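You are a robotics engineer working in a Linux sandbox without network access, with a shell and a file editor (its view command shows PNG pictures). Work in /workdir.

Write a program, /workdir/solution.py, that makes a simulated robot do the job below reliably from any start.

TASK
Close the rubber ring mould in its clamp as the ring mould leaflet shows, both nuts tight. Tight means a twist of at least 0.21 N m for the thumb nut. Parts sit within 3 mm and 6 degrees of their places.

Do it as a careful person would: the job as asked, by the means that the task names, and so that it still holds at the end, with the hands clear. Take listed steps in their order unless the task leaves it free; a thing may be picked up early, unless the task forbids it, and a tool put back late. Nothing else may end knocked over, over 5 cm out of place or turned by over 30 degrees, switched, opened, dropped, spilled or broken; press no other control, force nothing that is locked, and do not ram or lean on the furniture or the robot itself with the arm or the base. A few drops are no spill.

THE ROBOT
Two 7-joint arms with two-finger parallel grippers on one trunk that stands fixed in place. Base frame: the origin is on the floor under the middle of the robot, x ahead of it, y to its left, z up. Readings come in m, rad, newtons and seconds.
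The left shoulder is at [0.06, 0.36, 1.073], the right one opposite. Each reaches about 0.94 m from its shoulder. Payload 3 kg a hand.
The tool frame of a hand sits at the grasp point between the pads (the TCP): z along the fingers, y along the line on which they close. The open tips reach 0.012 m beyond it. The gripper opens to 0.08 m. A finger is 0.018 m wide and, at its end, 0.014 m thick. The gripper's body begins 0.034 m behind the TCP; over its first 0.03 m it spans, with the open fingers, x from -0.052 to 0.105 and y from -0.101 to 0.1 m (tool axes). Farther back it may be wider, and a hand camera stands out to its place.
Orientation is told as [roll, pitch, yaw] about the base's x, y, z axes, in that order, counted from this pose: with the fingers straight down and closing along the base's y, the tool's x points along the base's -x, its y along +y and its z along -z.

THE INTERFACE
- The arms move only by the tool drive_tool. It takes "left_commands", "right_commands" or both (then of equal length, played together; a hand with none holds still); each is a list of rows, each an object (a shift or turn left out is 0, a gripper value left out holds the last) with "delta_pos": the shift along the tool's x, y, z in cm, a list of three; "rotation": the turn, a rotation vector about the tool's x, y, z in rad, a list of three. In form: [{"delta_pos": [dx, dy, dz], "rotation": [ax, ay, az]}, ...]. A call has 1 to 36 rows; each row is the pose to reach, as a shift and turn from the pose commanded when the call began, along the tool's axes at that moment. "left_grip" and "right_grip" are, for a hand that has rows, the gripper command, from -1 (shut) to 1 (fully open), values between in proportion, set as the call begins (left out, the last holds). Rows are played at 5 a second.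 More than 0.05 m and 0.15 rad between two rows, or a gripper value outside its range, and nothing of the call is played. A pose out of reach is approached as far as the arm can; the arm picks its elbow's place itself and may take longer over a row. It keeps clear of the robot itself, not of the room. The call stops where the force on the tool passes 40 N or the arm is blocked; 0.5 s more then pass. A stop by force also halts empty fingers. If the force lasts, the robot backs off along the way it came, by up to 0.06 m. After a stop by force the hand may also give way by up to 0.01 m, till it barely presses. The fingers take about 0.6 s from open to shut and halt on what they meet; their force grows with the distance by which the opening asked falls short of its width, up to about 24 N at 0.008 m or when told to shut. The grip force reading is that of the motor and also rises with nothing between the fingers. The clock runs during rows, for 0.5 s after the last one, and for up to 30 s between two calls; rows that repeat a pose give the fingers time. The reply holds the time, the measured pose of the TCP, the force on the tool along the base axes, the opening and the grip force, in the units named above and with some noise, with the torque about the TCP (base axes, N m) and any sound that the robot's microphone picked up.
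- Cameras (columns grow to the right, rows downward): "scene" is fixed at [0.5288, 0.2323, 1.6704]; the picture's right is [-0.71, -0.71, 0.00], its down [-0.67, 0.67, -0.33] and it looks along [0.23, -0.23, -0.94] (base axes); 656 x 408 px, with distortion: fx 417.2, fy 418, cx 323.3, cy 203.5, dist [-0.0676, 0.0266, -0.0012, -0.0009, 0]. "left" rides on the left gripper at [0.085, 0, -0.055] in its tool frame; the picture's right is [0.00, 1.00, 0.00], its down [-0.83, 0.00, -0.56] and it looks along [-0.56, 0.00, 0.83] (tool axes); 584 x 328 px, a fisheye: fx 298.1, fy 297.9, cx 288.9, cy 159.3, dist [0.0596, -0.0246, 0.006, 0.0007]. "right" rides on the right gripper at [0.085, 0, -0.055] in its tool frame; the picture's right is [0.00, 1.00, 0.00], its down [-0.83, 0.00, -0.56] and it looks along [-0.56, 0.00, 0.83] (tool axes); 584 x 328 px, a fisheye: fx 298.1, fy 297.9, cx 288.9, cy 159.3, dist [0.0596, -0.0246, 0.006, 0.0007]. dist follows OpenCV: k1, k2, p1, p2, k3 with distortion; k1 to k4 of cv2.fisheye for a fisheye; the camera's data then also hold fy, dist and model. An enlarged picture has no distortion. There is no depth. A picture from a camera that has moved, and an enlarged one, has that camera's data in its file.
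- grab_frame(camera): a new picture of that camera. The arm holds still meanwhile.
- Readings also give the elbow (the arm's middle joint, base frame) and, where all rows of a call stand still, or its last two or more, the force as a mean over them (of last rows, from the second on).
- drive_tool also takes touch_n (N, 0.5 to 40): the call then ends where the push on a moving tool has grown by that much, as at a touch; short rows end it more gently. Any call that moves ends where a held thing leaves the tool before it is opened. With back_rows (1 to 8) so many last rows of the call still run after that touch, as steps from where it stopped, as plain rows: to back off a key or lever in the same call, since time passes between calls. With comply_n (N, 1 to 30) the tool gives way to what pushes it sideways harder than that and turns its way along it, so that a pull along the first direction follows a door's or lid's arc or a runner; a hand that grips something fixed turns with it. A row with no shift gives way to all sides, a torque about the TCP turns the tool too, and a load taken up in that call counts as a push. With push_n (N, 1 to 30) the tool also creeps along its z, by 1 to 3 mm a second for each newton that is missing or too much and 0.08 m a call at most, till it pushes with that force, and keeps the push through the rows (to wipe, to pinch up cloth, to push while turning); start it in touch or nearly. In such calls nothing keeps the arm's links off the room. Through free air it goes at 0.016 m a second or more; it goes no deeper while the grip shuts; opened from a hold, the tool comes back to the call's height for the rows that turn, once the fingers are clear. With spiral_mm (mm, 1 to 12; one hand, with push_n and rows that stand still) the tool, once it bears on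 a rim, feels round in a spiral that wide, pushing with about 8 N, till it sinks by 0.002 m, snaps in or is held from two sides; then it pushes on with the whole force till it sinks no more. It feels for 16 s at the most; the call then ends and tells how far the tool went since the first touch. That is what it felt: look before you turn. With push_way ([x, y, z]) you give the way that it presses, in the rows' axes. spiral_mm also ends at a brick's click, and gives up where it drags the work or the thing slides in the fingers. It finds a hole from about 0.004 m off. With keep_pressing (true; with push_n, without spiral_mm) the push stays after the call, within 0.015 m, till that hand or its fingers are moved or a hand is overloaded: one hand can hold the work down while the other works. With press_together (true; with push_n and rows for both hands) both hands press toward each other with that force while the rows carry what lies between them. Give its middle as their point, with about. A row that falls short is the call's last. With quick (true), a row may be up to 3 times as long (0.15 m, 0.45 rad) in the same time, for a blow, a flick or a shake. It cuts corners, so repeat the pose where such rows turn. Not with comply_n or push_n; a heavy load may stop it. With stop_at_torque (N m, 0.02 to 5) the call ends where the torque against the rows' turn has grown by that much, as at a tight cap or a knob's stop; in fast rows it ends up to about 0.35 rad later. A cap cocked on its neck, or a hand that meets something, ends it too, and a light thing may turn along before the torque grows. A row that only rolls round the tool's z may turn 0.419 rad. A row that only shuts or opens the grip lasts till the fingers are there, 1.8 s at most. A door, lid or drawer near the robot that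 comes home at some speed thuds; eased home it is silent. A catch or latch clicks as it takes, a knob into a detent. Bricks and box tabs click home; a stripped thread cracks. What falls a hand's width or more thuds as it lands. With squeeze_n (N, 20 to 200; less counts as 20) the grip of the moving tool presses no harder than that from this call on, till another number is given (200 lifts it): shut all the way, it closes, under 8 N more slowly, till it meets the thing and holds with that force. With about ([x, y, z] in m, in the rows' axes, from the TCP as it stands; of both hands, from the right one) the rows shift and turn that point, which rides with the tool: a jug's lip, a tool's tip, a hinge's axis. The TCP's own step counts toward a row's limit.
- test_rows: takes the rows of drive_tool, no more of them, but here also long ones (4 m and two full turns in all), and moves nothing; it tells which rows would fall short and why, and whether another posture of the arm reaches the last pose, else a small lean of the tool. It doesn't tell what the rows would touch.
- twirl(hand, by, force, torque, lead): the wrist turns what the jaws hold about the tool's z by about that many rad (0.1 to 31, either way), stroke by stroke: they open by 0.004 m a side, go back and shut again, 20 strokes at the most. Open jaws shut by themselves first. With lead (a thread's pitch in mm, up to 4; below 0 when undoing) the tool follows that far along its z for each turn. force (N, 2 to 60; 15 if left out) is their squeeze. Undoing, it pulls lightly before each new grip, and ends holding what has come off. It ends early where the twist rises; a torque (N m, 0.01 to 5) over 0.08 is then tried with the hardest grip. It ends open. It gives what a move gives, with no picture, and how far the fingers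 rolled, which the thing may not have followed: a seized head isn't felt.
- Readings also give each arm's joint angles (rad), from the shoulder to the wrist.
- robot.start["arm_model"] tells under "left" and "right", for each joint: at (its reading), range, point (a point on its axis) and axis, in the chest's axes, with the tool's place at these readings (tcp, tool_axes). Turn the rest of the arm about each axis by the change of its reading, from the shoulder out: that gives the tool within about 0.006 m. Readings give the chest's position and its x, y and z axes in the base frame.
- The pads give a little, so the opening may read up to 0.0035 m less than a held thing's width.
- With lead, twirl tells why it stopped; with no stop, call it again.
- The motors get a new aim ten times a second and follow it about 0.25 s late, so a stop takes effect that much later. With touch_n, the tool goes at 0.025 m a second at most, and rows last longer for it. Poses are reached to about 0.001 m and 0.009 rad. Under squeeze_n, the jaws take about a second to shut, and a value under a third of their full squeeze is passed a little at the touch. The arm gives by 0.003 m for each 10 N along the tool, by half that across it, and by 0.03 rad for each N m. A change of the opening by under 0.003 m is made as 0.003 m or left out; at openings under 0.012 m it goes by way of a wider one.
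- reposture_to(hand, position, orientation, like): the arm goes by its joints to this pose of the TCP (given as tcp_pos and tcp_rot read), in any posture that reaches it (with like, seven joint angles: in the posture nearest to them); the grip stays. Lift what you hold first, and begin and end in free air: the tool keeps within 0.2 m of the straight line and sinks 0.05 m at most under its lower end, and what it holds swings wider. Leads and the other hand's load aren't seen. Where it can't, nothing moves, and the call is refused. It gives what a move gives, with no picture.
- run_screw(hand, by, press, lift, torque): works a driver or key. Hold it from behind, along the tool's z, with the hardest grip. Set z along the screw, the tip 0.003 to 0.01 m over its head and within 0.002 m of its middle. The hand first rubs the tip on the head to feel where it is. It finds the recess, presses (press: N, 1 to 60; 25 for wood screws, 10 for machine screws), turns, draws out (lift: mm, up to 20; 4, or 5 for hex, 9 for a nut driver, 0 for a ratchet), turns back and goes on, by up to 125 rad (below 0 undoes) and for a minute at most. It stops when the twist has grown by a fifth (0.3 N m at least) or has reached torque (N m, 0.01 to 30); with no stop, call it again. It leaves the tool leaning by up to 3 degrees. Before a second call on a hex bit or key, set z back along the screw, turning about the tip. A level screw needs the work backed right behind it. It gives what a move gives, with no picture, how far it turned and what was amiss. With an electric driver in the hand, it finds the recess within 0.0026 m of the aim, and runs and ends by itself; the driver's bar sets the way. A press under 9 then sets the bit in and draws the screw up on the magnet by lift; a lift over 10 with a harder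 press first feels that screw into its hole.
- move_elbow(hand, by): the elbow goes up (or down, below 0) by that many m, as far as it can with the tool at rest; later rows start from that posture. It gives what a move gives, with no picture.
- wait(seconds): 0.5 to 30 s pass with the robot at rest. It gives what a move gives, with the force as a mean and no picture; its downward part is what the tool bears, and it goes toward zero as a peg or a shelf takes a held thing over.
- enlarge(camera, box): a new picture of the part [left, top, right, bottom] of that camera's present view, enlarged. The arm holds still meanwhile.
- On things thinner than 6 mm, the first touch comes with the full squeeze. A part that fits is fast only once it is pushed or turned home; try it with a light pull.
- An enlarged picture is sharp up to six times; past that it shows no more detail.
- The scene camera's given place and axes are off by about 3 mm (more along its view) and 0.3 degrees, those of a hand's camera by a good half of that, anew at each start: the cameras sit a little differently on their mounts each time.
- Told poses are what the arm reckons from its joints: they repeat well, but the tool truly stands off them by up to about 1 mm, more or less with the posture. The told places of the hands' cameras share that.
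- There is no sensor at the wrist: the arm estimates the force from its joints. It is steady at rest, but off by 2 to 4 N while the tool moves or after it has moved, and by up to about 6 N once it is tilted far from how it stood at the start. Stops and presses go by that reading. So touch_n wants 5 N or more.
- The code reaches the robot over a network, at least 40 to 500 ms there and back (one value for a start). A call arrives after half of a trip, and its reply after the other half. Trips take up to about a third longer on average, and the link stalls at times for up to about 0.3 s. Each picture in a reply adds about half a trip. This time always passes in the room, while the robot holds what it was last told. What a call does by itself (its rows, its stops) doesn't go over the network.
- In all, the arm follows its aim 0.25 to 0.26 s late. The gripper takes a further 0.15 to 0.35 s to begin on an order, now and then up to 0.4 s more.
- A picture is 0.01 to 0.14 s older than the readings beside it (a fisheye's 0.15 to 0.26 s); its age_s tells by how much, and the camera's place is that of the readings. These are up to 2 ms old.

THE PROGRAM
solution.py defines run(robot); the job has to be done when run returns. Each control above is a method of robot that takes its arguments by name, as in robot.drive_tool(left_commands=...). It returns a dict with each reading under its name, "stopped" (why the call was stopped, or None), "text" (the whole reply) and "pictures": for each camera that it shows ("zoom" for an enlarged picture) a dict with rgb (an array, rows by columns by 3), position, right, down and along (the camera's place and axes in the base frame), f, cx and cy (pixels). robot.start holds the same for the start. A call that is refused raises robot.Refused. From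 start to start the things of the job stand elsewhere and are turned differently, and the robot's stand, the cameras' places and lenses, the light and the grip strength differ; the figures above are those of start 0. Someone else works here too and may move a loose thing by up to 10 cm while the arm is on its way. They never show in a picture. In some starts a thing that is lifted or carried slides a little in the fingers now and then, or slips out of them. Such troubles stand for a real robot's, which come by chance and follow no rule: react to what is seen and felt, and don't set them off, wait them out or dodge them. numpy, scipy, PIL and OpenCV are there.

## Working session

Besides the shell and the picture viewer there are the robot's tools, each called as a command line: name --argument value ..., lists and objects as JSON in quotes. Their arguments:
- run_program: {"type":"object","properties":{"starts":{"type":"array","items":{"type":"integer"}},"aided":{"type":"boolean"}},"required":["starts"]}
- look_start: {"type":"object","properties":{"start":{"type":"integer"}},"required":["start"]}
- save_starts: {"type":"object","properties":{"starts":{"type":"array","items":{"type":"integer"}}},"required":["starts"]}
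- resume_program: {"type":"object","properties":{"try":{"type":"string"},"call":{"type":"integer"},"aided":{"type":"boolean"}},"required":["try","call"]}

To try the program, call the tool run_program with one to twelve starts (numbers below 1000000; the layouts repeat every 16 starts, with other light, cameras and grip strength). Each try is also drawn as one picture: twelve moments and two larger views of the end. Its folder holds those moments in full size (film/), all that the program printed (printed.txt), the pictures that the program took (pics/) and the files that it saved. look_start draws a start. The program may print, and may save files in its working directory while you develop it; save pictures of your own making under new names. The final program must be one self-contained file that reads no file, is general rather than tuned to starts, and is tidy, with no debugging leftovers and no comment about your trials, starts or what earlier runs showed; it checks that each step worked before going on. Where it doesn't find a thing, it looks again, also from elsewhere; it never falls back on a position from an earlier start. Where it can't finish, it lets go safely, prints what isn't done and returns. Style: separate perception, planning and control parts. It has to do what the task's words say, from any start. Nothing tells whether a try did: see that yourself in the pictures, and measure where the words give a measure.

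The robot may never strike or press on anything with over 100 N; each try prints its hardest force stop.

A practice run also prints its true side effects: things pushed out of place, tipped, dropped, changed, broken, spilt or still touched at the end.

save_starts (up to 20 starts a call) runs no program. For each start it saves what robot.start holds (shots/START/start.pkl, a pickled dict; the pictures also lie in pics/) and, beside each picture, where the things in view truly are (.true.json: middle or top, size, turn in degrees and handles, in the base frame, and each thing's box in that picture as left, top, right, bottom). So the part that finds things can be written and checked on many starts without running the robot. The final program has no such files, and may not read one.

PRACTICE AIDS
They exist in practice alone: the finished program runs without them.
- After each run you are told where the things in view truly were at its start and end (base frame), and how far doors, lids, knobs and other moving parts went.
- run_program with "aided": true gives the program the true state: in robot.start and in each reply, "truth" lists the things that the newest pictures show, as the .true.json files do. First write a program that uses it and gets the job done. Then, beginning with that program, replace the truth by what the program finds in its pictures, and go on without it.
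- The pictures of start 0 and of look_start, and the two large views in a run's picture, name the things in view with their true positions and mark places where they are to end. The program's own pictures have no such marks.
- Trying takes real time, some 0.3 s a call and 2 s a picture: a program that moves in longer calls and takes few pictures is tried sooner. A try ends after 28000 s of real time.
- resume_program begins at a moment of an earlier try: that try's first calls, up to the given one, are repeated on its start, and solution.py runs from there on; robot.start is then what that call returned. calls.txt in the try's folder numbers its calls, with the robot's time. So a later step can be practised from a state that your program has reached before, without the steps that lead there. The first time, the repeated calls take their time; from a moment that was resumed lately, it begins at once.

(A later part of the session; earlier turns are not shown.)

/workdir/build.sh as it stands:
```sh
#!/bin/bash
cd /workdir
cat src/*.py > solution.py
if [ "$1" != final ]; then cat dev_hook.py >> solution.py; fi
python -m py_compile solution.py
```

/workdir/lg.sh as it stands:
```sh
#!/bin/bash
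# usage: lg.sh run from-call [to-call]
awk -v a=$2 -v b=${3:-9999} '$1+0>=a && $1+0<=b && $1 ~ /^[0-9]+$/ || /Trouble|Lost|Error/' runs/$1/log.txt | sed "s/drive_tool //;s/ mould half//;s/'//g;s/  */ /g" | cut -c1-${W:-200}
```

```bash
cd /workdir; W=170 ./lg.sh 083_start3 502 700 | grep -v " fit " | grep -v "grip: 1.0}" | grep -v reposture | head -70
```

```text
502 0 slide 
503 1120 r n=29 {right_grip: 0.75} p=[547.7 -53.2 845.1] F=[ 0.5 -0.1 -2.2] Mz=0.06 w=70.0/0 j3=0.61 j7=0.23 ez=1.31 | 
505 1123 r n=9 {} p=[547.4 -53.2 776. ] F=[ 0.7 -0.6 0.1] Mz=0.12 w=70.0/0 j3=0.50 j7=0.30 ez=1.27 | 
506 1124 r n=4 {touch_n: 7.0} p=[547.6 -53.4 765.3] F=[-0.1 0. -0.5] Mz=0.16 w=70.0/0 j3=0.48 j7=0.31 ez=1.27 | 
507 1126 r n=1 {right_grip: -1.0} p=[547.1 -52.9 765.2] F=[-0.3 -0.2 -0.5] Mz=-0.11 w=61.9/37 j3=0.48 j7=0.32 ez=1.27 | 
508 1134 r n=36 {} p=[510.9 -65.8 766.9] F=[9.3 0.8 1.7] Mz=0.23 w=61.9/37 j3=0.47 j7=0.37 ez=1.29 | 
509 1135 r n=3 {} p=[506.9 -66.8 766.7] F=[11.6 1.7 1.2] Mz=-0.22 w=61.9/37 j3=0.47 j7=0.37 ez=1.29 | 
510 1136 r n=5 {} p=[502.2 -67.6 766.4] F=[12.8 2.5 3.8] Mz=-0.23 w=61.9/38 j3=0.47 j7=0.38 ez=1.29 | 
510 1136 let_go 
511 1138 r n=1 {right_grip: 0.75} p=[502.1 -67.6 766.4] F=[-0.3 0.5 -0.2] Mz=0.07 w=69.6/0 j3=0.47 j7=0.37 ez=1.29 | 
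512 1141 r n=8 {} p=[496.5 -68.1 807.3] F=[-0.4 -0.6 0.2] Mz=0.05 w=69.6/0 j3=0.57 j7=0.29 ez=1.32 | 
513 1142 r n=3 {} p=[502.1 -67.3 811. ] F=[ 0.4 -1.2 0.7] Mz=0.16 w=69.6/0 j3=0.56 j7=0.30 ez=1.32 | 
514 1143 r n=1 {right_grip: 0.94} p=[502.1 -67.3 811. ] F=[ 0.4 -1.2 0.8] Mz=0.16 w=77.7/0 j3=0.56 j7=0.30 ez=1.32 | 
515 1145 r n=7 {} p=[501.9 -67.4 844.2] F=[ 0. -1.4 -0.3] Mz=-0.03 w=77.7/0 j3=0.62 j7=0.25 ez=1.33 | 
525 1164 survey -> [sprue bush]
540 1201 survey -> []
544 1220 INPLACE sprue bush False mounted=False [(0.0, 0, 0.0), (4.5, 0, 0.04), (34.5, 7, 0.19)]
554 1239 ASTRAY sprue bush v5 spot=[630.2 -6.8] True mid=[627.8 -13.3 746.9] lean=89 roll=40 err=[ 0.8 0.7 -1.1] 0.0 [([0.627, -0.014, 0.748], 90)]
554 1239 carry_out sprue bush right cost=2.7 host=None tilt=[0.35, 0.35]
555 1254 r n=29 {right_grip: -0.4} p=[634.8 -7.1 801.2] F=[-0.8 -0.4 0.2] Mz=-0.01 w=23.8/0 j3=0.44 j7=0.03 ez=1.18 | 
556 1254 IDENT sprue bush True [(sprue bush, array([615.6, -25.1, 746.7]), 89, err=[ 0.9 0.6 -1.1] 0.0)]
557 1255 r n=3 {} p=[634.2 -7. 796.1] F=[ 0.2 -0.7 -0.2] Mz=-0.02 w=23.8/0 j3=0.44 j7=0.02 ez=1.18 | 
558 1259 r n=13 {touch_n: 7.0} p=[635.1 -7.4 756.1] F=[-0.3 -0.3 0.7] Mz=0.09 w=23.8/0 j3=0.42 j7=0.02 ez=1.15 | 
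559 1260 r n=1 {right_grip: -1.0} p=[635.1 -7.5 756. ] F=[-0.2 -0.4 0.5] Mz=0.08 w=14.3/37 j3=0.42 j7=0.02 ez=1.15 | 
559 1260 line_up 
560 1261 r n=4 {} p=[635.2 -7.3 771.3] F=[-0.1 -0.6 -0.2] Mz=-0.17 w=14.3/37 j3=0.42 j7=0.02 ez=1.16 | 
561 1265 r n=18 {} p=[659.8 -10.2 771.9] F=[ 0.2 0.6 -0.2] Mz=0.10 w=14.3/37 j3=0.36 j7=1.17 ez=1.19 | 
561 1265 push_home 
562 1266 r n=3 {} p=[660.5 -10. 762.1] F=[-0.2 0.8 -1. ] Mz=0.13 w=14.3/37 j3=0.36 j7=1.17 ez=1.18 | 
563 1268 r n=4 {touch_n: 7.0} p=[660.6 -9.8 756. ] F=[ 0.2 0.6 -0.5] Mz=0.27 w=14.3/37 j3=0.36 j7=1.16 ez=1.18 | stopped in row 4 (right hand): TOUCH
563 1268 let_go 
564 1271 r n=12 {right_grip: -0.54} p=[660.6 -9.8 756. ] F=[ 0.1 0.6 -0.6] Mz=0.26 w=18.5/0 j3=0.36 j7=1.16 ez=1.18 | 
565 1272 r n=1 {right_grip: -0.4} p=[660.6 -9.9 755.9] F=[ 0.2 0.7 -0.5] Mz=0.27 w=24.5/0 j3=0.36 j7=1.16 ez=1.18 | 
566 1275 r n=8 {} p=[660.5 -9.2 800.4] F=[ 0. 0. -0.3] Mz=-0.03 w=24.5/0 j3=0.37 j7=1.17 ez=1.21 | 
568 1278 IDENT sprue bush True [(sprue bush, array([642. , 9.2, 747.6]), 89, err=[-0.1 -0. -0.2] 0.0)]
568 1278 carry_out sprue bush right cost=2.1 host=None tilt=[0.51, 1.06]
569 1284 r n=21 {right_grip: -0.4} p=[662.4 -12. 801.8] F=[-1.6 0.9 1.2] Mz=0.10 w=23.8/0 j3=0.95 j7=-1.74 ez=1.13 | 
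571 1285 r n=3 {} p=[663.9 -12.5 796. ] F=[-0.6 0.8 0.5] Mz=0.08 w=23.8/0 j3=0.94 j7=-1.75 ez=1.13 | 
572 1288 r n=13 {touch_n: 7.0} p=[663.5 -12.7 756.7] F=[-0.4 0.5 0.4] Mz=0.19 w=23.8/0 j3=0.90 j7=-1.77 ez=1.11 | 
573 1289 r n=1 {right_grip: -1.0} p=[663.5 -12.6 757.7] F=[-0.3 0.4 0.4] Mz=0.06 w=14.3/37 j3=0.90 j7=-1.77 ez=1.11 | 
573 1289 line_up 
574 1291 r n=4 {} p=[663.6 -12.8 772.4] F=[0.5 1.1 0.1] Mz=0.06 w=14.3/37 j3=0.91 j7=-1.76 ez=1.12 | 
575 1299 r n=36 {} p=[698.2 -20. 812.3] F=[-1. 1. -1.7] Mz=0.08 w=14.3/37 j3=0.75 j7=0.79 ez=1.17 | 
576 1301 r n=7 {} p=[702.3 -20.6 784.8] F=[ 2.1 0.8 -0.9] Mz=0.31 w=14.3/37 j3=0.73 j7=0.99 ez=1.15 | 
576 1301 push_home 
577 1302 r n=3 {} p=[701.3 -20.5 774.8] F=[ 1.7 0.4 -0.8] Mz=0.29 w=14.3/37 j3=0.72 j7=0.98 ez=1.14 | 
578 1303 r n=4 {touch_n: 7.0} p=[702.6 -19.9 770.2] F=[ 0.7 -0.2 0.3] Mz=0.23 w=14.3/36 j3=0.72 j7=0.98 ez=1.14 | stopped in row 4 (right hand): TOUCH
578 1303 let_go 
579 1306 r n=12 {right_grip: -0.54} p=[702.6 -19.9 770.2] F=[0.8 0. 0. ] Mz=0.23 w=18.5/0 j3=0.72 j7=0.98 ez=1.14 | 
580 1308 r n=1 {right_grip: -0.4} p=[702.6 -19.9 770.2] F=[0.8 0.1 0. ] Mz=0.23 w=24.5/0 j3=0.72 j7=0.98 ez=1.14 | 
581 1310 r n=8 {} p=[702.2 -20. 814.7] F=[ 0.8 -0.6 -2. ] Mz=0.09 w=24.5/0 j3=0.74 j7=1.02 ez=1.17 | 
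583 1315 IDENT sprue bush True [(sprue bush, array([703.6, -10.5, 739.7]), 1, err=[ 0.6 0.3 -0.3] 0.0)]
583 1315 carry_out sprue bush right cost=0.0 host=pink tilt=[0.01, 0.0]
584 1318 r n=12 {right_grip: -0.4} p=[703.4 -10.6 817.4] F=[ 0.9 0. -1.8] Mz=0.15 w=24.1/0 j3=0.43 j7=-0.70 ez=1.20 | 
586 1320 r n=4 {} p=[702.9 -11.2 790.9] F=[ 0. -1.1 -1.9] Mz=0.13 w=24.1/0 j3=0.42 j7=-0.68 ez=1.18 | 
587 1322 r n=7 {touch_n: 7.0} p=[701.9 -10.6 772.6] F=[-0.6 -0.9 -0.9] Mz=0.26 w=24.1/0 j3=0.40 j7=-0.68 ez=1.17 | 
588 1323 r n=1 {right_grip: -1.0} p=[702.1 -10.5 772.8] F=[-0.4 -0.9 -0.7] Mz=0.25 w=15.0/38 j3=0.40 j7=-0.68 ez=1.17 | 
588 1323 line_up 
589 1324 r n=4 {} p=[702.5 -10.5 787.4] F=[ 0.5 -1. -1.6] Mz=0.05 w=15.0/37 j3=0.44 j7=-0.67 ez=1.18 | 
590 1328 r n=15 {} p=[469.1 -63.7 885.3] F=[-0.6 -1.3 -0.7] Mz=0.07 w=15.0/38 j3=0.67 j7=-0.64 ez=1.37 | 
592 1331 r n=7 {} p=[527.5 -69.2 839.1] F=[-0.1 -1.4 -1.6] Mz=0.09 w=15.0/37 j3=0.54 j7=-0.61 ez=1.33 | 
593 1331 MEAS slid=[ 0.6 -0.5 -0.2] off=[ 0.1 0.2 34.7] r=[-0.4 -0.6 0. ]
593 1331 push_home 
594 1332 r n=3 {} p=[527.6 -69.4 829.9] F=[-0.6 -2.6 -1.7] Mz=0.09 w=15.0/36 j3=0.53 j7=-0.60 ez=1.32 | 
595 1335 r n=10 {touch_n: 7.0} p=[528.1 -69.5 804.7] F=[ 0.2 -1.8 0.4] Mz=0.08 w=15.0/37 j3=0.49 j7=-0.58 ez=1.31 | stopped in row 10 (right hand): TOUCH
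596 1336 r n=5 {push_n: 12.0} p=[528.4 -69.3 803.6] F=[-4.2 -4.3 11.6] Mz=0.13 w=14.7/37 j3=0.48 j7=-0.57 ez=1.31 | 
597 1336 MEAS slid=[-0. -0.3 0.4] off=[ 0.9 0.9 -0.3] r=[-0.1 -0.1 -0.3]
597 1336 let_go 
598 1341 r n=12 {right_grip: -0.54} p=[528.4 -69.3 804.6] F=[-0.3 -2.2 -1.3] Mz=0.12 w=17.8/0 j3=0.49 j7=-0.58 ez=1.31 | 
599 1342 r n=1 {right_grip: -0.4} p=[528.4 -69.4 804.6] F=[-0.2 -2.1 -1.3] Mz=0.12 w=23.8/0 j3=0.49 j7=-0.58 ez=1.31 | 
```

```bash
cd /workdir; ./build.sh final; cp solution.py /tmp/solution_final4.py; rm -rf /tmp/src_final4; cp -r src /tmp/src_final4; md5sum solution.py; wc -l solution.py; python -m pyflakes solution.py 2>&1 | head; grep -nE "open\(|pickle|truth|RESUME|CAP\b|chaos" solution.py | head; sed -n 1,23p solution.py; diff /tmp/solution_final3.py solution.py | grep '^[<>]' | cut -c1-170; ls runs | grep -E "start(18[4-9]|19[0-9])$"
```

```text
9eefd2a85865fa585e48f8bfc122cf0c  solution.py
2644 solution.py
python3.13: No module named pyflakes
"""Close the rubber ring mould in its clamp, in the order of the leaflet.

The file has five parts: geometry, the shapes of the things, perception, planning and control.
Lengths are in metres, poses are 4 x 4 matrices, and a part's origin is the middle of its underside.
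"""
import copy
import itertools
from contextlib import contextmanager, suppress
from dataclasses import dataclass, field, replace
from functools import cached_property, lru_cache

import cv2
import numpy as np
from scipy import ndimage
from scipy.spatial.transform import Rotation

MM = 0.001


class Trouble(Exception):
    """A step did not work out."""


<     return Shape("thumb nut", "black", height, [Cylinder(14.6 * MM, collar, height), Cylinder(10 * MM, 0, collar)],
>     return Shape("thumb nut", "black", height, [Cylinder(14.6 * MM, collar, height), Cylinder(8 * MM, 0, collar)],
<                  underside=(circle(10 * MM, 0), circle(4.22 * MM, 0, count=28)))
>                  underside=(circle(7.95 * MM, 0), circle(4.22 * MM, 0, count=28)))
<     """A fit of a part that is not held; a round one has no turn about its axis to be found."""
>     """A fit of a part that is not held.
> 
>     A round one has no turn about its axis to be found. Lying, it looks too small, so it is drawn back to its height.
>     """
<     return fit_pose(views, shape, pose, leeway[:5] + (1e-3,) if spins else leeway, others, reach=reach)
>     fitted, support = fit_pose(views, shape, pose, leeway[:5] + (1e-3,) if spins else leeway, others, reach=reach)
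>     if shape.is_round and not spins and leeway is ON_TABLE:
>         sight = transform(fitted, UP * shape.height / 2) - views[0].eye
>         fitted = shifted(fitted, sight * (pose[2, 3] - fitted[2, 3]) / sight[2])
>     return fitted, support
< def brass_spots(views, table, allowed):
<     """Places on the table at which something small looks like brass, the likeliest first."""
> def specks_of(views, colour, table, allowed):
>     """Places on the table at which something small has the colour, the likeliest first."""
<         layers = np.array([view.from_above(view.colours["gold"], z) for view in views])
>         layers = np.array([view.from_above(view.colours[colour], z) for view in views])
> def fit_on_top(views, shape, host, others):
>     """Find by its edges alone a part that stands or lies on a host of its own colour; returns its pose and its support."""
>     low, high = host.shape.outline.min(0), host.shape.outline.max(0)
>     spots = itertools.product(*map(np.arange, low + 3 * MM, high, (7 * MM, 7 * MM)))
>     rests = [np.eye(4)] + [flat_pose(yaw=yaw) @ shape.rests[0] for yaw in np.arange(0, np.pi, np.pi / 5)]
>     return max((fit_resting(views, shape, host.pose @ flat_pose(*spot, host.shape.height) @ rest, ON_TABLE, others)
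>                 for spot, rest in itertools.product(spots, rests)), key=lambda fit: fit[1])
> 
> 
<     """A thing on the table; lost_at is where the hand was when a move of it last went wrong."""
>     """A thing on the table. It was last left or closely seen at known_at; a move of it went wrong with the hand at lost_at."""
>     known_at: np.ndarray = None
<         thing.pose = pose
>         thing.pose, thing.known_at = pose, pose[:3, 3]
<             spots = (brass_spots(views, self.table, open_ground) if shape.is_round else
<                      [pose[:3, 3] for pose, _ in outline_matches(views, shape, self.table, open_ground, [shape.colour])])
>             matches = [] if shape.is_round else outline_matches(views, shape, self.table, open_ground, [shape.colour])
>             specks = [] if shape.width > NUT.width else specks_of(views, shape.colour, self.table, open_ground)
>             spots = [pose[:3, 3] for pose, _ in matches] + specks
<         thing.pose = pose
>         self.put(thing, pose)
<         for spot in (sighted, thing.lost_at, self.clamp.position, *self.leads.get(thing.shape, [])[:3]):
>         for spot in (sighted, thing.lost_at, thing.known_at, self.clamp.position, *self.leads.get(thing.shape, [])):
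<         return spots
>         return spots[:6]
>         if support <= PLAIN_SUPPORT and thing in (self.stout, self.slim) and self.yellow in things and self.yellow.gap_to(spot) < 0.04:
>             pose, support = fit_on_top(views, thing.shape, self.yellow, self.bodies_near(spot, [thing]))
>     def wrist(self, pose):
>         return pose[:3, 3] - self.wrist_back * pose[:3, 2] - self.wrist_aside * self._outward(pose)
> 
<         wrist = pose[:3, 3] - self.wrist_back * pose[:3, 2] - self.wrist_aside * self._outward(pose)
<         return self.stretch - self.STRETCH_MARGIN - np.linalg.norm(wrist - self.shoulder)
>         return self.stretch - self.STRETCH_MARGIN - np.linalg.norm(self.wrist(pose) - self.shoulder)
> BETWEEN_NUTS_OFFSET = 15.5 * MM
> WRIST_UNDERSIDE = np.concatenate([circle(radius * MM, -0.1, count=radius)[:, :3] for radius in range(6, 100, 6)])
<     return 1.5 * touching[1] + 0.5 * touching[2] + strain + lean
>     wrist_grazes = lean > 0.7 and terrain.engulfs(reach.wrist(tool) + WRIST_UNDERSIDE)
>     return 1.5 * touching[1] + 0.5 * touching[2] + 5 * wrist_grazes + strain + lean
<     return replace(shape, width=span, soft=False) if span > shape.width + 2 * MM and shape is not CLAMP else shape
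>     return replace(shape, width=span, soft=False) if abs(span - shape.width) > 2 * MM and shape is not CLAMP else shape
<         turns, insets = grip_yaws(shape), (4.5 * MM,)
>         turns, insets = grip_yaws(shape), (0.3 * shape.width,)
>         offsets = GRIP_OFFSETS.get(shape, (0.0,))
>         if shape is CLAMP and self.scene.plate in self.scene.mounted:
>             tilts, offsets = TILTS[:1], (BETWEEN_NUTS_OFFSET,)
<         for tilt, offset, side in itertools.product(tilts, GRIP_OFFSETS.get(shape, (0.0,)), self.reaches):
>         for tilt, offset, side in itertools.product(tilts, offsets, self.reaches):
>     def tip_up(self, turn):
>         """A move that tips a toppled part a quarter turn up, if possible where it is easy to go on with; or None."""
>         moves = sorted(self.free_moves(turn.thing, turn.terrain, righting_tilts(turn.thing)), key=lambda move: move.cost)[:300]
>         handy = (move for move in moves if move.cost < moves[0].cost + 2 and self.onward_cost(turn, move.place.pose) < 2.5)
>         return next(handy, cheapest(moves))
> 
<             yield None if thing.stands else cheapest(self.free_moves(thing, turn.terrain, righting_tilts(thing)))
>             yield None if thing.stands else self.tip_up(turn)
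<     def best_clamp_move(self, cost_after):
>     def best_clamp_move(self, cost_after, steps_to_get_free=2):
<             return all(terrain.room_around(CLAMP, pose) > 3 * MM for pose in sweep(clamp.pose, end)[2:])
>             return all(terrain.room_around(CLAMP, pose) > 3 * MM for pose in sweep(clamp.pose, end)[steps_to_get_free:])
<         hemmed_in = np.isinf(now) and np.isfinite(without) and self.scene.clamp.gap_to(thing.position) > 0
<         return self.best_clamp_move(cost_after) if hemmed_in else None
>         hemmed_in = np.isinf(now) and np.isfinite(without) and self.scene.clamp.gap_to(thing.middle) > 0
>         return self.best_clamp_move(cost_after, 6) if hemmed_in else None
>     def unwind(self, terrain):
>         """Roll the tool where it stands back from the end of the wrist's range, as far as there is room."""
>         turn = np.clip(self.roll - self.reach.roll_range.mean(), -1.5, 1.5)
>         poses = (self.pose @ flat_pose(yaw=share * turn) for share in np.linspace(0.1, 1, 10))
>         self.play([self.pose, *itertools.takewhile(lambda pose: terrain.clearances(transform(pose, self.skin))[2] > 10 * MM, poses)])
> 
<     TROUBLES_ALLOWED, MOVES_ALLOWED, WRINGING_ROUNDS = 14, 24, 3
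>     TROUBLES_ALLOWED, MOVES_ALLOWED, WRINGING_ROUNDS = 16, 24, 3
>         free_air = rest[2, 3] - 0.12
<         if hand.pose[2, 3] > rest[2, 3] - 0.12:
>         if hand.pose[2, 3] < free_air:
>             hand.unwind(self.terrain())
>             hand.rise(rest[2, 3] - hand.pose[2, 3])
>         if hand.pose[2, 3] > free_air:
<         if self.scene.clamp in missing:
>         if self.scene.clamp in missing and not self.scene.mounted:
<     def look_at_stack(self, hand):
>     def look_at_stack(self, hand, may_be_covered=False):
<         if not self.scene.update_stack(view):
>         if not (self.scene.update_stack(view) or may_be_covered):
<             sighted = thing.pose
<             if not scene.find_in_place(thing, place, self.look_at_stack(hand), self.SEATED):
>             sighted, view = thing.pose, self.look_at_stack(hand, may_be_covered=True)
>             if not scene.find_in_place(thing, place, view, self.SEATED):
<         thing.pose = shifted(thing.pose, drag.shift)
>         self.scene.put(thing, shifted(thing.pose, drag.shift))
```

run_program --starts '[184,185,186,187,188,189,190,191]'

```text
start 184: the program ran to its end; ended at 1071 s after 340 calls; force stops 0; side effects: none; picture: runs/084_start184/film.png
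truly, at the start (base frame, m): mould clamp middle [0.567, 0.009, 0.776], turned -114.0 degrees; yellow mould half middle [0.711, 0.236, 0.748], turned -19.0 degrees; pink mould half middle [0.714, -0.097, 0.748], turned -52.0 degrees; pressure plate middle [0.414, 0.083, 0.744], turned 80.0 degrees; slim brass core middle [0.707, 0.05, 0.751], turned -46.0 degrees; stout brass core middle [0.462, -0.139, 0.751], turned 25.0 degrees; brass sprue bush middle [0.637, -0.117, 0.757], turned -92.0 degrees; thumb nut middle [0.417, -0.087, 0.747], turned 27.0 degrees; thumb nut middle [0.575, -0.171, 0.747], turned -150.0 degrees; bush block middle [0.67, 0.14, 0.75], turned -90.0 degrees; ring mould leaflet middle [0.887, 0.107, 0.873], turned -92.0 degrees; orange case middle [0.62, 0.305, 0.749], turned -82.0 degrees; black case middle [0.53, 0.31, 0.749], turned -94.0 degrees; white card box right back ear middle [0.651, 0.392, 0.741], turned to 0.0 degrees (shut 90.0, open 0.0); white card box right side middle [0.568, 0.392, 0.741], turned to 0.0 degrees (shut 90.0, open 0.0); white card box right lid wing middle [0.732, 0.402, 0.741], turned to 0.0 degrees (shut 90.0, open 0.0)
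truly, at the end (base frame, m): mould clamp middle [0.563, 0.01, 0.776], turned -117.0 degrees; yellow mould half middle [0.563, 0.01, 0.76], turned -117.0 degrees; pink mould half middle [0.565, 0.01, 0.776], turned -117.0 degrees; pressure plate middle [0.563, 0.01, 0.788], turned 63.0 degrees; slim brass core middle [0.572, 0.025, 0.771], turned -106.0 degrees; stout brass core middle [0.557, -0.004, 0.771], turned 29.0 degrees; brass sprue bush middle [0.55, 0.018, 0.789], turned -89.0 degrees; thumb nut middle [0.588, 0.06, 0.799], turned -71.0 degrees; thumb nut middle [0.538, -0.04, 0.799], turned 128.0 degrees; white card box inner wall middle [0.436, 0.5, 0.741], turned to 0.0 degrees (shut 90.0, open 0.0); white card box wall top middle [0.46, 0.5, 0.741], turned to -0.0 degrees (shut 90.0, open 0.0); white card box front wall middle [0.485, 0.5, 0.741], turned to -0.0 degrees (shut 90.0, open 0.0); white card box left front ear middle [0.483, 0.608, 0.741], turned to -0.0 degrees (shut 90.0, open 0.0); white card box right front ear middle [0.483, 0.392, 0.741], turned to -0.0 degrees (shut 90.0, open 0.0); white card box middle [0.568, 0.5, 0.741], turned -90.0 degrees; white card box left side middle [0.568, 0.608, 0.741], turned to 0.0 degrees (shut 90.0, open 0.0)
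truly, parts that move: white card box right back ear turns from 90 (shut) to 0 (open) degrees: 0 at the start, 0 to 0 on the way, 0 at the end; white card box right side turns from 90 (shut) to 0 (open) degrees: 0 at the start, 0 to 0 on the way, 0 at the end; white card box right lid wing turns from 90 (shut) to 0 (open) degrees: 0 at the start, 0 to 0 on the way, 0 at the end; white card box inner wall turns from 90 (shut) to 0 (open) degrees: 0 at the start, 0 to 0 on the way, 0 at the end; white card box wall top turns from 90 (shut) to 0 (open) degrees: -0 at the start, -0 to -0 on the way, -0 at the end; white card box front wall turns from 90 (shut) to 0 (open) degrees: -0 at the start, -0 to -0 on the way, -0 at the end; white card box left front ear turns from 90 (shut) to 0 (open) degrees: -0 at the start, -0 to -0 on the way, -0 at the end; white card box right front ear turns from 90 (shut) to 0 (open) degrees: -0 at the start, -0 to -0 on the way, -0 at the end
The mould is closed and both nuts are tight.

start 185: the program ran to its end; ended at 1212 s after 388 calls; force stops 0; side effects: none; picture: runs/084_start185/film.png
truly, at the start (base frame, m): mould clamp middle [0.725, 0.063, 0.776], turned -87.0 degrees; yellow mould half middle [0.534, 0.032, 0.748], turned -69.0 degrees; pink mould half middle [0.728, -0.109, 0.748], turned 93.0 degrees; pressure plate middle [0.625, 0.238, 0.744], turned -118.0 degrees; slim brass core middle [0.809, 0.039, 0.751], turned -24.0 degrees; stout brass core middle [0.506, 0.238, 0.751], turned -26.0 degrees; brass sprue bush middle [0.588, 0.124, 0.757], turned -15.0 degrees; thumb nut middle [0.547, -0.118, 0.747], turned 142.0 degrees; thumb nut middle [0.811, 0.121, 0.747], turned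 45.0 degrees; black case middle [0.63, 0.36, 0.749], turned -94.0 degrees; orange case middle [0.72, 0.355, 0.749], turned -82.0 degrees; white card box right front ear middle [0.583, 0.442, 0.741], turned to -0.0 degrees (shut 90.0, open 0.0); bush block middle [0.77, 0.19, 0.75], turned -90.0 degrees; white card box right side middle [0.668, 0.442, 0.741], turned to 0.0 degrees (shut 90.0, open 0.0)
truly, at the end (base frame, m): mould clamp middle [0.721, 0.064, 0.776], turned -87.0 degrees; yellow mould half middle [0.721, 0.063, 0.76], turned -87.0 degrees; pink mould half middle [0.722, 0.063, 0.776], turned -87.0 degrees; pressure plate middle [0.721, 0.063, 0.788], turned -87.0 degrees; slim brass core middle [0.721, 0.08, 0.771], turned 67.0 degrees; stout brass core middle [0.722, 0.047, 0.771], turned -21.0 degrees; brass sprue bush middle [0.705, 0.062, 0.789], turned -12.0 degrees; thumb nut middle [0.718, 0.12, 0.799], turned 43.0 degrees; thumb nut middle [0.723, 0.008, 0.799], turned 8.0 degrees; white card box inner wall middle [0.536, 0.55, 0.741], turned to 0.0 degrees (shut 90.0, open 0.0); white card box wall top middle [0.56, 0.55, 0.741], turned to -0.0 degrees (shut 90.0, open 0.0); white card box right front ear middle [0.583, 0.442, 0.741], turned to -0.0 degrees (shut 90.0, open 0.0); white card box front wall middle [0.585, 0.55, 0.741], turned to -0.0 degrees (shut 90.0, open 0.0); white card box left front ear middle [0.583, 0.658, 0.741], turned to -0.0 degrees (shut 90.0, open 0.0); black case middle [0.63, 0.36, 0.749], turned -94.0 degrees; white card box middle [0.668, 0.55, 0.741], turned -90.0 degrees
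truly, parts that move: white card box right front ear turns from 90 (shut) to 0 (open) degrees: -0 at the start, -0 to -0 on the way, -0 at the end; white card box right side turns from 90 (shut) to 0 (open) degrees: 0 at the start, 0 to 0 on the way, 0 at the end; white card box inner wall turns from 90 (shut) to 0 (open) degrees: 0 at the start, 0 to 0 on the way, 0 at the end; white card box wall top turns from 90 (shut) to 0 (open) degrees: -0 at the start, -0 to -0 on the way, -0 at the end; white card box front wall turns from 90 (shut) to 0 (open) degrees: -0 at the start, -0 to -0 on the way, -0 at the end; white card box left front ear turns from 90 (shut) to 0 (open) degrees: -0 at the start, -0 to -0 on the way, -0 at the end; white card box right back ear turns from 90 (shut) to 0 (open) degrees: 0 at the start, 0 to 0 on the way, 0 at the end; white card box right lid wing turns from 90 (shut) to 0 (open) degrees: 0 at the start, 0 to 0 on the way, 0 at the end
Set back: the part slipped out of the fingers.
Set back: the thumb nut is not where it was.
The mould is closed and both nuts are tight.

start 186: the program ran to its end; ended at 1180 s after 423 calls; force stops 1, the hardest at 40 N; side effects: none; picture: runs/084_start186/film.png
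truly, at the start (base frame, m): mould clamp middle [0.636, 0.107, 0.776], turned -84.0 degrees; yellow mould half middle [0.503, 0.242, 0.748], turned 140.0 degrees; pink mould half middle [0.743, 0.003, 0.748], turned -79.0 degrees; pressure plate middle [0.534, 0.029, 0.744], turned 90.0 degrees; slim brass core middle [0.478, -0.055, 0.751], turned -135.0 degrees; stout brass core middle [0.597, 0.277, 0.751], turned -164.0 degrees; brass sprue bush middle [0.803, 0.243, 0.757], turned -175.0 degrees; thumb nut middle [0.516, 0.157, 0.747], turned 70.0 degrees; thumb nut middle [0.65, -0.017, 0.747], turned -163.0 degrees; black case middle [0.58, 0.41, 0.749], turned -94.0 degrees; orange case middle [0.67, 0.405, 0.749], turned -82.0 degrees; bush block middle [0.72, 0.24, 0.75], turned -90.0 degrees; white card box right front ear middle [0.533, 0.492, 0.741], turned to -0.0 degrees (shut 90.0, open 0.0); white card box right side middle [0.618, 0.492, 0.741], turned to 0.0 degrees (shut 90.0, open 0.0); white card box right back ear middle [0.701, 0.492, 0.741], turned to 0.0 degrees (shut 90.0, open 0.0)
truly, at the end (base frame, m): mould clamp middle [0.631, 0.108, 0.776], turned -84.0 degrees; yellow mould half middle [0.631, 0.107, 0.76], turned -84.0 degrees; pink mould half middle [0.63, 0.107, 0.776], turned -84.0 degrees; pressure plate middle [0.631, 0.108, 0.788], turned 96.0 degrees; slim brass core middle [0.629, 0.124, 0.771], turned -127.0 degrees; stout brass core middle [0.632, 0.091, 0.771], turned -158.0 degrees; brass sprue bush middle [0.614, 0.105, 0.789], turned -171.0 degrees; thumb nut middle [0.636, 0.052, 0.799], turned -28.0 degrees; thumb nut middle [0.625, 0.164, 0.799], turned 110.0 degrees; white card box inner wall middle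 [0.486, 0.6, 0.741], turned to 0.0 degrees (shut 90.0, open 0.0); white card box right front ear middle [0.533, 0.492, 0.741], turned to -0.0 degrees (shut 90.0, open 0.0); white card box wall top middle [0.51, 0.6, 0.741], turned to -0.0 degrees (shut 90.0, open 0.0); white card box front wall middle [0.535, 0.6, 0.741], turned to -0.0 degrees (shut 90.0, open 0.0); black case middle [0.58, 0.41, 0.749], turned -94.0 degrees; white card box right side middle [0.618, 0.492, 0.741], turned to 0.0 degrees (shut 90.0, open 0.0); white card box left front ear middle [0.533, 0.708, 0.741], turned to -0.0 degrees (shut 90.0, open 0.0)
truly, parts that move: white card box right front ear turns from 90 (shut) to 0 (open) degrees: -0 at the start, -0 to -0 on the way, -0 at the end; white card box right side turns from 90 (shut) to 0 (open) degrees: 0 at the start, 0 to 0 on the way, 0 at the end; white card box right back ear turns from 90 (shut) to 0 (open) degrees: 0 at the start, 0 to 0 on the way, 0 at the end; white card box inner wall turns from 90 (shut) to 0 (open) degrees: 0 at the start, 0 to 0 on the way, 0 at the end; white card box wall top turns from 90 (shut) to 0 (open) degrees: -0 at the start, -0 to -0 on the way, -0 at the end; white card box front wall turns from 90 (shut) to 0 (open) degrees: -0 at the start, -0 to -0 on the way, -0 at the end; white card box left front ear turns from 90 (shut) to 0 (open) degrees: -0 at the start, -0 to -0 on the way, -0 at the end; white card box right lid wing turns from 90 (shut) to 0 (open) degrees: 0 at the start, 0 to 0 on the way, 0 at the end
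Set back: the yellow mould half does not go home.
The mould is closed and both nuts are tight.

start 187: the program ran to its end; ended at 1180 s after 354 calls; force stops 0; side effects: none; picture: runs/084_start187/film.png
truly, at the start (base frame, m): mould clamp middle [0.683, -0.018, 0.776], turned -99.0 degrees; yellow mould half middle [0.725, 0.226, 0.748], turned -105.0 degrees; pink mould half middle [0.76, -0.158, 0.748], turned -154.0 degrees; pressure plate middle [0.501, 0.021, 0.744], turned -76.0 degrees; slim brass core middle [0.571, 0.056, 0.751], turned -108.0 degrees; stout brass core middle [0.615, 0.206, 0.751], turned 99.0 degrees; brass sprue bush middle [0.513, -0.034, 0.757], turned -54.0 degrees; thumb nut middle [0.509, -0.196, 0.747], turned 155.0 degrees; thumb nut middle [0.586, -0.044, 0.747], turned 154.0 degrees; black case middle [0.58, 0.31, 0.749], turned -94.0 degrees; orange case middle [0.67, 0.305, 0.749], turned -82.0 degrees; bush block middle [0.72, 0.14, 0.75], turned -90.0 degrees; white card box right side middle [0.618, 0.392, 0.741], turned to 0.0 degrees (shut 90.0, open 0.0); white card box right front ear middle [0.533, 0.392, 0.741], turned to -0.0 degrees (shut 90.0, open 0.0); white card box right back ear middle [0.701, 0.392, 0.741], turned to 0.0 degrees (shut 90.0, open 0.0); white card box right lid wing middle [0.782, 0.402, 0.741], turned to 0.0 degrees (shut 90.0, open 0.0)
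truly, at the end (base frame, m): mould clamp middle [0.675, -0.02, 0.776], turned -104.0 degrees; yellow mould half middle [0.676, -0.02, 0.76], turned -104.0 degrees; pink mould half middle [0.676, -0.021, 0.776], turned -104.0 degrees; pressure plate middle [0.676, -0.019, 0.788], turned -104.0 degrees; slim brass core middle [0.68, -0.004, 0.771], turned -111.0 degrees; stout brass core middle [0.672, -0.036, 0.771], turned 101.0 degrees; brass sprue bush middle [0.66, -0.016, 0.789], turned -52.0 degrees; thumb nut middle [0.662, -0.074, 0.799], turned 39.0 degrees; thumb nut middle [0.689, 0.035, 0.799], turned 37.0 degrees; white card box inner wall middle [0.486, 0.5, 0.741], turned to 0.0 degrees (shut 90.0, open 0.0); white card box wall top middle [0.51, 0.5, 0.741], turned to -0.0 degrees (shut 90.0, open 0.0); white card box front wall middle [0.535, 0.5, 0.741], turned to -0.0 degrees (shut 90.0, open 0.0); white card box right front ear middle [0.533, 0.392, 0.741], turned to -0.0 degrees (shut 90.0, open 0.0); white card box left front ear middle [0.533, 0.608, 0.741], turned to -0.0 degrees (shut 90.0, open 0.0); white card box middle [0.618, 0.5, 0.741], turned -90.0 degrees; white card box right side middle [0.618, 0.392, 0.741], turned to 0.0 degrees (shut 90.0, open 0.0)
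truly, parts that move: white card box right side turns from 90 (shut) to 0 (open) degrees: 0 at the start, 0 to 0 on the way, 0 at the end; white card box right front ear turns from 90 (shut) to 0 (open) degrees: -0 at the start, -0 to -0 on the way, -0 at the end; white card box right back ear turns from 90 (shut) to 0 (open) degrees: 0 at the start, 0 to 0 on the way, 0 at the end; white card box right lid wing turns from 90 (shut) to 0 (open) degrees: 0 at the start, 0 to 0 on the way, 0 at the end; white card box inner wall turns from 90 (shut) to 0 (open) degrees: 0 at the start, 0 to 0 on the way, 0 at the end; white card box wall top turns from 90 (shut) to 0 (open) degrees: -0 at the start, -0 to -0 on the way, -0 at the end; white card box front wall turns from 90 (shut) to 0 (open) degrees: -0 at the start, -0 to -0 on the way, -0 at the end; white card box left front ear turns from 90 (shut) to 0 (open) degrees: -0 at the start, -0 to -0 on the way, -0 at the end
The mould is closed and both nuts are tight.

start 188: the program ran to its end; ended at 1031 s after 333 calls; force stops 0; side effects: none; picture: runs/084_start188/film.png
truly, at the start (base frame, m): mould clamp middle [0.694, -0.078, 0.776], turned -88.0 degrees; yellow mould half middle [0.547, 0.078, 0.748], turned -173.0 degrees; pink mould half middle [0.542, -0.234, 0.748], turned 172.0 degrees; pressure plate middle [0.818, -0.199, 0.744], turned -97.0 degrees; slim brass core middle [0.617, -0.1, 0.751], turned -31.0 degrees; stout brass core middle [0.575, -0.173, 0.751], turned -58.0 degrees; brass sprue bush middle [0.573, -0.067, 0.757], turned -160.0 degrees; thumb nut middle [0.51, -0.04, 0.747], turned 25.0 degrees; thumb nut middle [0.617, -0.262, 0.747], turned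 4.0 degrees; black case middle [0.63, 0.21, 0.749], turned -94.0 degrees; white card box right front ear middle [0.583, 0.292, 0.741], turned to -0.0 degrees (shut 90.0, open 0.0); orange case middle [0.72, 0.205, 0.749], turned -82.0 degrees; white card box right side middle [0.668, 0.292, 0.741], turned to 0.0 degrees (shut 90.0, open 0.0); bush block middle [0.77, 0.04, 0.75], turned -90.0 degrees; white card box right back ear middle [0.751, 0.292, 0.741], turned to 0.0 degrees (shut 90.0, open 0.0); white card box wall top middle [0.56, 0.4, 0.741], turned to -0.0 degrees (shut 90.0, open 0.0)
truly, at the end (base frame, m): mould clamp middle [0.689, -0.08, 0.776], turned -92.0 degrees; yellow mould half middle [0.69, -0.079, 0.76], turned -92.0 degrees; pink mould half middle [0.689, -0.079, 0.776], turned -90.0 degrees; pressure plate middle [0.689, -0.08, 0.788], turned -92.0 degrees; slim brass core middle [0.69, -0.062, 0.771], turned 39.0 degrees; stout brass core middle [0.689, -0.095, 0.771], turned -57.0 degrees; brass sprue bush middle [0.673, -0.078, 0.789], turned -163.0 degrees; thumb nut middle [0.691, -0.024, 0.799], turned -113.0 degrees; thumb nut middle [0.687, -0.135, 0.799], turned -115.0 degrees; white card box inner wall middle [0.536, 0.4, 0.741], turned to 0.0 degrees (shut 90.0, open 0.0); white card box left front ear middle [0.583, 0.508, 0.741], turned to -0.0 degrees (shut 90.0, open 0.0); white card box wall top middle [0.56, 0.4, 0.741], turned to -0.0 degrees (shut 90.0, open 0.0); white card box front wall middle [0.585, 0.4, 0.741], turned to -0.0 degrees (shut 90.0, open 0.0); red case middle [0.63, 0.59, 0.749], turned -85.0 degrees; white card box left side middle [0.668, 0.508, 0.741], turned to 0.0 degrees (shut 90.0, open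 0.0); white card box right front ear middle [0.583, 0.292, 0.741], turned to -0.0 degrees (shut 90.0, open 0.0)
truly, parts that move: white card box right front ear turns from 90 (shut) to 0 (open) degrees: -0 at the start, -0 to -0 on the way, -0 at the end; white card box right side turns from 90 (shut) to 0 (open) degrees: 0 at the start, 0 to 0 on the way, 0 at the end; white card box right back ear turns from 90 (shut) to 0 (open) degrees: 0 at the start, 0 to 0 on the way, 0 at the end; white card box wall top turns from 90 (shut) to 0 (open) degrees: -0 at the start, -0 to -0 on the way, -0 at the end; white card box inner wall turns from 90 (shut) to 0 (open) degrees: 0 at the start, 0 to 0 on the way, 0 at the end; white card box left front ear turns from 90 (shut) to 0 (open) degrees: -0 at the start, -0 to -0 on the way, -0 at the end; white card box front wall turns from 90 (shut) to 0 (open) degrees: -0 at the start, -0 to -0 on the way, -0 at the end; white card box left side turns from 90 (shut) to 0 (open) degrees: 0 at the start, 0 to 0 on the way, 0 at the end
The mould is closed and both nuts are tight.

start 189: the program ran to its end; ended at 1059 s after 333 calls; force stops 0; side effects: none; picture: runs/084_start189/film.png
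truly, at the start (base frame, m): mould clamp middle [0.695, 0.005, 0.776], turned -99.0 degrees; yellow mould half middle [0.746, 0.225, 0.748], turned -159.0 degrees; pink mould half middle [0.792, -0.131, 0.748], turned -94.0 degrees; pressure plate middle [0.516, 0.187, 0.744], turned 107.0 degrees; slim brass core middle [0.615, 0.149, 0.751], turned -56.0 degrees; stout brass core middle [0.527, -0.106, 0.751], turned -22.0 degrees; brass sprue bush middle [0.711, 0.153, 0.757], turned 134.0 degrees; thumb nut middle [0.817, -0.029, 0.747], turned 23.0 degrees; thumb nut middle [0.573, -0.001, 0.747], turned -131.0 degrees; black case middle [0.63, 0.31, 0.749], turned -94.0 degrees; white card box right front ear middle [0.583, 0.392, 0.741], turned to -0.0 degrees (shut 90.0, open 0.0); white card box right side middle [0.668, 0.392, 0.741], turned to 0.0 degrees (shut 90.0, open 0.0); orange case middle [0.72, 0.305, 0.749], turned -82.0 degrees; white card box inner wall middle [0.536, 0.5, 0.741], turned to 0.0 degrees (shut 90.0, open 0.0); white card box wall top middle [0.56, 0.5, 0.741], turned to -0.0 degrees (shut 90.0, open 0.0); white card box front wall middle [0.585, 0.5, 0.741], turned to -0.0 degrees (shut 90.0, open 0.0)
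truly, at the end (base frame, m): mould clamp middle [0.692, 0.005, 0.776], turned -100.0 degrees; yellow mould half middle [0.693, 0.004, 0.76], turned -100.0 degrees; pink mould half middle [0.693, 0.005, 0.776], turned -101.0 degrees; pressure plate middle [0.693, 0.005, 0.788], turned 80.0 degrees; slim brass core middle [0.696, 0.021, 0.771], turned -47.0 degrees; stout brass core middle [0.69, -0.011, 0.771], turned -19.0 degrees; brass sprue bush middle [0.677, 0.007, 0.789], turned 138.0 degrees; thumb nut middle [0.682, -0.05, 0.799], turned -150.0 degrees; thumb nut middle [0.702, 0.06, 0.799], turned 140.0 degrees; white card box inner wall middle [0.536, 0.5, 0.741], turned to 0.0 degrees (shut 90.0, open 0.0); white card box wall top middle [0.56, 0.5, 0.741], turned to -0.0 degrees (shut 90.0, open 0.0); white card box front wall middle [0.585, 0.5, 0.741], turned to -0.0 degrees (shut 90.0, open 0.0); white card box right front ear middle [0.583, 0.392, 0.741], turned to -0.0 degrees (shut 90.0, open 0.0); white card box left front ear middle [0.583, 0.608, 0.741], turned to -0.0 degrees (shut 90.0, open 0.0); white card box middle [0.668, 0.5, 0.741], turned -90.0 degrees
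truly, parts that move: white card box right front ear turns from 90 (shut) to 0 (open) degrees: -0 at the start, -0 to -0 on the way, -0 at the end; white card box right side turns from 90 (shut) to 0 (open) degrees: 0 at the start, 0 to 0 on the way, 0 at the end; white card box inner wall turns from 90 (shut) to 0 (open) degrees: 0 at the start, 0 to 0 on the way, 0 at the end; white card box wall top turns from 90 (shut) to 0 (open) degrees: -0 at the start, -0 to -0 on the way, -0 at the end; white card box front wall turns from 90 (shut) to 0 (open) degrees: -0 at the start, -0 to -0 on the way, -0 at the end; white card box left front ear turns from 90 (shut) to 0 (open) degrees: -0 at the start, -0 to -0 on the way, -0 at the end; white card box right back ear turns from 90 (shut) to 0 (open) degrees: 0 at the start, 0 to 0 on the way, 0 at the end; white card box right lid wing turns from 90 (shut) to 0 (open) degrees: 0 at the start, 0 to 0 on the way, 0 at the end
The mould is closed and both nuts are tight.

start 190: the program ran to its end; ended at 1088 s after 348 calls; force stops 0; side effects: none; picture: runs/084_start190/film.png
truly, at the start (base frame, m): mould clamp middle [0.63, -0.084, 0.776], turned -90.0 degrees; yellow mould half middle [0.559, 0.101, 0.748], turned 46.0 degrees; pink mould half middle [0.694, -0.223, 0.748], turned -54.0 degrees; pressure plate middle [0.472, -0.291, 0.744], turned 8.0 degrees; slim brass core middle [0.71, -0.025, 0.751], turned -26.0 degrees; stout brass core middle [0.766, -0.081, 0.751], turned -162.0 degrees; brass sprue bush middle [0.434, 0.136, 0.757], turned -38.0 degrees; thumb nut middle [0.513, -0.054, 0.747], turned -27.0 degrees; thumb nut middle [0.514, -0.142, 0.747], turned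 94.0 degrees; orange case middle [0.62, 0.205, 0.749], turned -82.0 degrees; bush block middle [0.67, 0.04, 0.75], turned -90.0 degrees; black case middle [0.53, 0.21, 0.749], turned -94.0 degrees; white card box right back ear middle [0.651, 0.292, 0.741], turned to 0.0 degrees (shut 90.0, open 0.0); white card box right side middle [0.568, 0.292, 0.741], turned to 0.0 degrees (shut 90.0, open 0.0); white card box right lid wing middle [0.732, 0.302, 0.741], turned to 0.0 degrees (shut 90.0, open 0.0); white card box right front ear middle [0.483, 0.292, 0.741], turned to -0.0 degrees (shut 90.0, open 0.0)
truly, at the end (base frame, m): mould clamp middle [0.626, -0.085, 0.776], turned -91.0 degrees; yellow mould half middle [0.626, -0.085, 0.76], turned -91.0 degrees; pink mould half middle [0.626, -0.084, 0.776], turned -91.0 degrees; pressure plate middle [0.626, -0.084, 0.788], turned 89.0 degrees; slim brass core middle [0.626, -0.068, 0.771], turned -84.0 degrees; stout brass core middle [0.626, -0.1, 0.771], turned -133.0 degrees; brass sprue bush middle [0.609, -0.084, 0.789], turned -43.0 degrees; thumb nut middle [0.627, -0.029, 0.799], turned -154.0 degrees; thumb nut middle [0.625, -0.141, 0.799], turned 34.0 degrees; white card box left front ear middle [0.483, 0.508, 0.741], turned to -0.0 degrees (shut 90.0, open 0.0); white card box inner wall middle [0.436, 0.4, 0.741], turned to 0.0 degrees (shut 90.0, open 0.0); white card box wall top middle [0.46, 0.4, 0.741], turned to -0.0 degrees (shut 90.0, open 0.0); white card box front wall middle [0.485, 0.4, 0.741], turned to -0.0 degrees (shut 90.0, open 0.0); red case middle [0.53, 0.59, 0.749], turned -85.0 degrees; white card box left side middle [0.568, 0.508, 0.741], turned to 0.0 degrees (shut 90.0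, open 0.0); white card box middle [0.568, 0.4, 0.741], turned -90.0 degrees
truly, parts that move: white card box right back ear turns from 90 (shut) to 0 (open) degrees: 0 at the start, 0 to 0 on the way, 0 at the end; white card box right side turns from 90 (shut) to 0 (open) degrees: 0 at the start, 0 to 0 on the way, 0 at the end; white card box right lid wing turns from 90 (shut) to 0 (open) degrees: 0 at the start, 0 to 0 on the way, 0 at the end; white card box right front ear turns from 90 (shut) to 0 (open) degrees: -0 at the start, -0 to -0 on the way, -0 at the end; white card box left front ear turns from 90 (shut) to 0 (open) degrees: -0 at the start, -0 to -0 on the way, -0 at the end; white card box inner wall turns from 90 (shut) to 0 (open) degrees: 0 at the start, 0 to 0 on the way, 0 at the end; white card box wall top turns from 90 (shut) to 0 (open) degrees: -0 at the start, -0 to -0 on the way, -0 at the end; white card box front wall turns from 90 (shut) to 0 (open) degrees: -0 at the start, -0 to -0 on the way, -0 at the end
Set back: the pressure plate is not where it was.
The mould is closed and both nuts are tight.

start 191: the program ran to its end; ended at 1327 s after 406 calls; force stops 0; side effects: none; picture: runs/084_start191/film.png
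truly, at the start (base frame, m): mould clamp middle [0.801, -0.061, 0.776], turned 52.0 degrees; yellow mould half middle [0.626, 0.18, 0.748], turned 99.0 degrees; pink mould half middle [0.695, -0.216, 0.748], turned -60.0 degrees; pressure plate middle [0.666, -0.065, 0.744], turned -96.0 degrees; slim brass core middle [0.793, 0.178, 0.751], turned 157.0 degrees; stout brass core middle [0.577, 0.042, 0.751], turned 163.0 degrees; brass sprue bush middle [0.875, 0.102, 0.757], turned 117.0 degrees; thumb nut middle [0.589, -0.033, 0.747], turned 140.0 degrees; thumb nut middle [0.654, 0.086, 0.747], turned 113.0 degrees; black case middle [0.68, 0.26, 0.749], turned -94.0 degrees; white card box right front ear middle [0.633, 0.342, 0.741], turned to -0.0 degrees (shut 90.0, open 0.0); white card box right side middle [0.718, 0.342, 0.741], turned to 0.0 degrees (shut 90.0, open 0.0); white card box inner wall middle [0.586, 0.45, 0.741], turned to 0.0 degrees (shut 90.0, open 0.0); white card box wall top middle [0.61, 0.45, 0.741], turned to -0.0 degrees (shut 90.0, open 0.0); orange case middle [0.77, 0.255, 0.749], turned -82.0 degrees; white card box front wall middle [0.635, 0.45, 0.741], turned to -0.0 degrees (shut 90.0, open 0.0)
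truly, at the end (base frame, m): mould clamp middle [0.771, -0.089, 0.776], turned 94.0 degrees; yellow mould half middle [0.771, -0.089, 0.76], turned 94.0 degrees; pink mould half middle [0.772, -0.089, 0.776], turned 94.0 degrees; pressure plate middle [0.771, -0.089, 0.788], turned -86.0 degrees; slim brass core middle [0.773, -0.107, 0.771], turned 105.0 degrees; stout brass core middle [0.771, -0.073, 0.771], turned 172.0 degrees; brass sprue bush middle [0.789, -0.088, 0.789], turned 123.0 degrees; thumb nut middle [0.774, -0.145, 0.799], turned 47.0 degrees; thumb nut middle [0.767, -0.033, 0.799], turned 30.0 degrees; white card box inner wall middle [0.586, 0.45, 0.741], turned to 0.0 degrees (shut 90.0, open 0.0); white card box wall top middle [0.61, 0.45, 0.741], turned to -0.0 degrees (shut 90.0, open 0.0); white card box left front ear middle [0.633, 0.558, 0.741], turned to -0.0 degrees (shut 90.0, open 0.0); white card box front wall middle [0.635, 0.45, 0.741], turned to -0.0 degrees (shut 90.0, open 0.0); white card box right front ear middle [0.633, 0.342, 0.741], turned to -0.0 degrees (shut 90.0, open 0.0)
truly, parts that move: white card box right front ear turns from 90 (shut) to 0 (open) degrees: -0 at the start, -0 to -0 on the way, -0 at the end; white card box right side turns from 90 (shut) to 0 (open) degrees: 0 at the start, 0 to 0 on the way, 0 at the end; white card box inner wall turns from 90 (shut) to 0 (open) degrees: 0 at the start, 0 to 0 on the way, 0 at the end; white card box wall top turns from 90 (shut) to 0 (open) degrees: -0 at the start, -0 to -0 on the way, -0 at the end; white card box front wall turns from 90 (shut) to 0 (open) degrees: -0 at the start, -0 to -0 on the way, -0 at the end; white card box left front ear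 turns from 90 (shut) to 0 (open) degrees: -0 at the start, -0 to -0 on the way, -0 at the end; white card box right back ear turns from 90 (shut) to 0 (open) degrees: 0 at the start, 0 to 0 on the way, 0 at the end; white card box right lid wing turns from 90 (shut) to 0 (open) degrees: 0 at the start, 0 to 0 on the way, 0 at the end
Set back: the stout core is not where it was.
The mould is closed and both nuts are tight.
```

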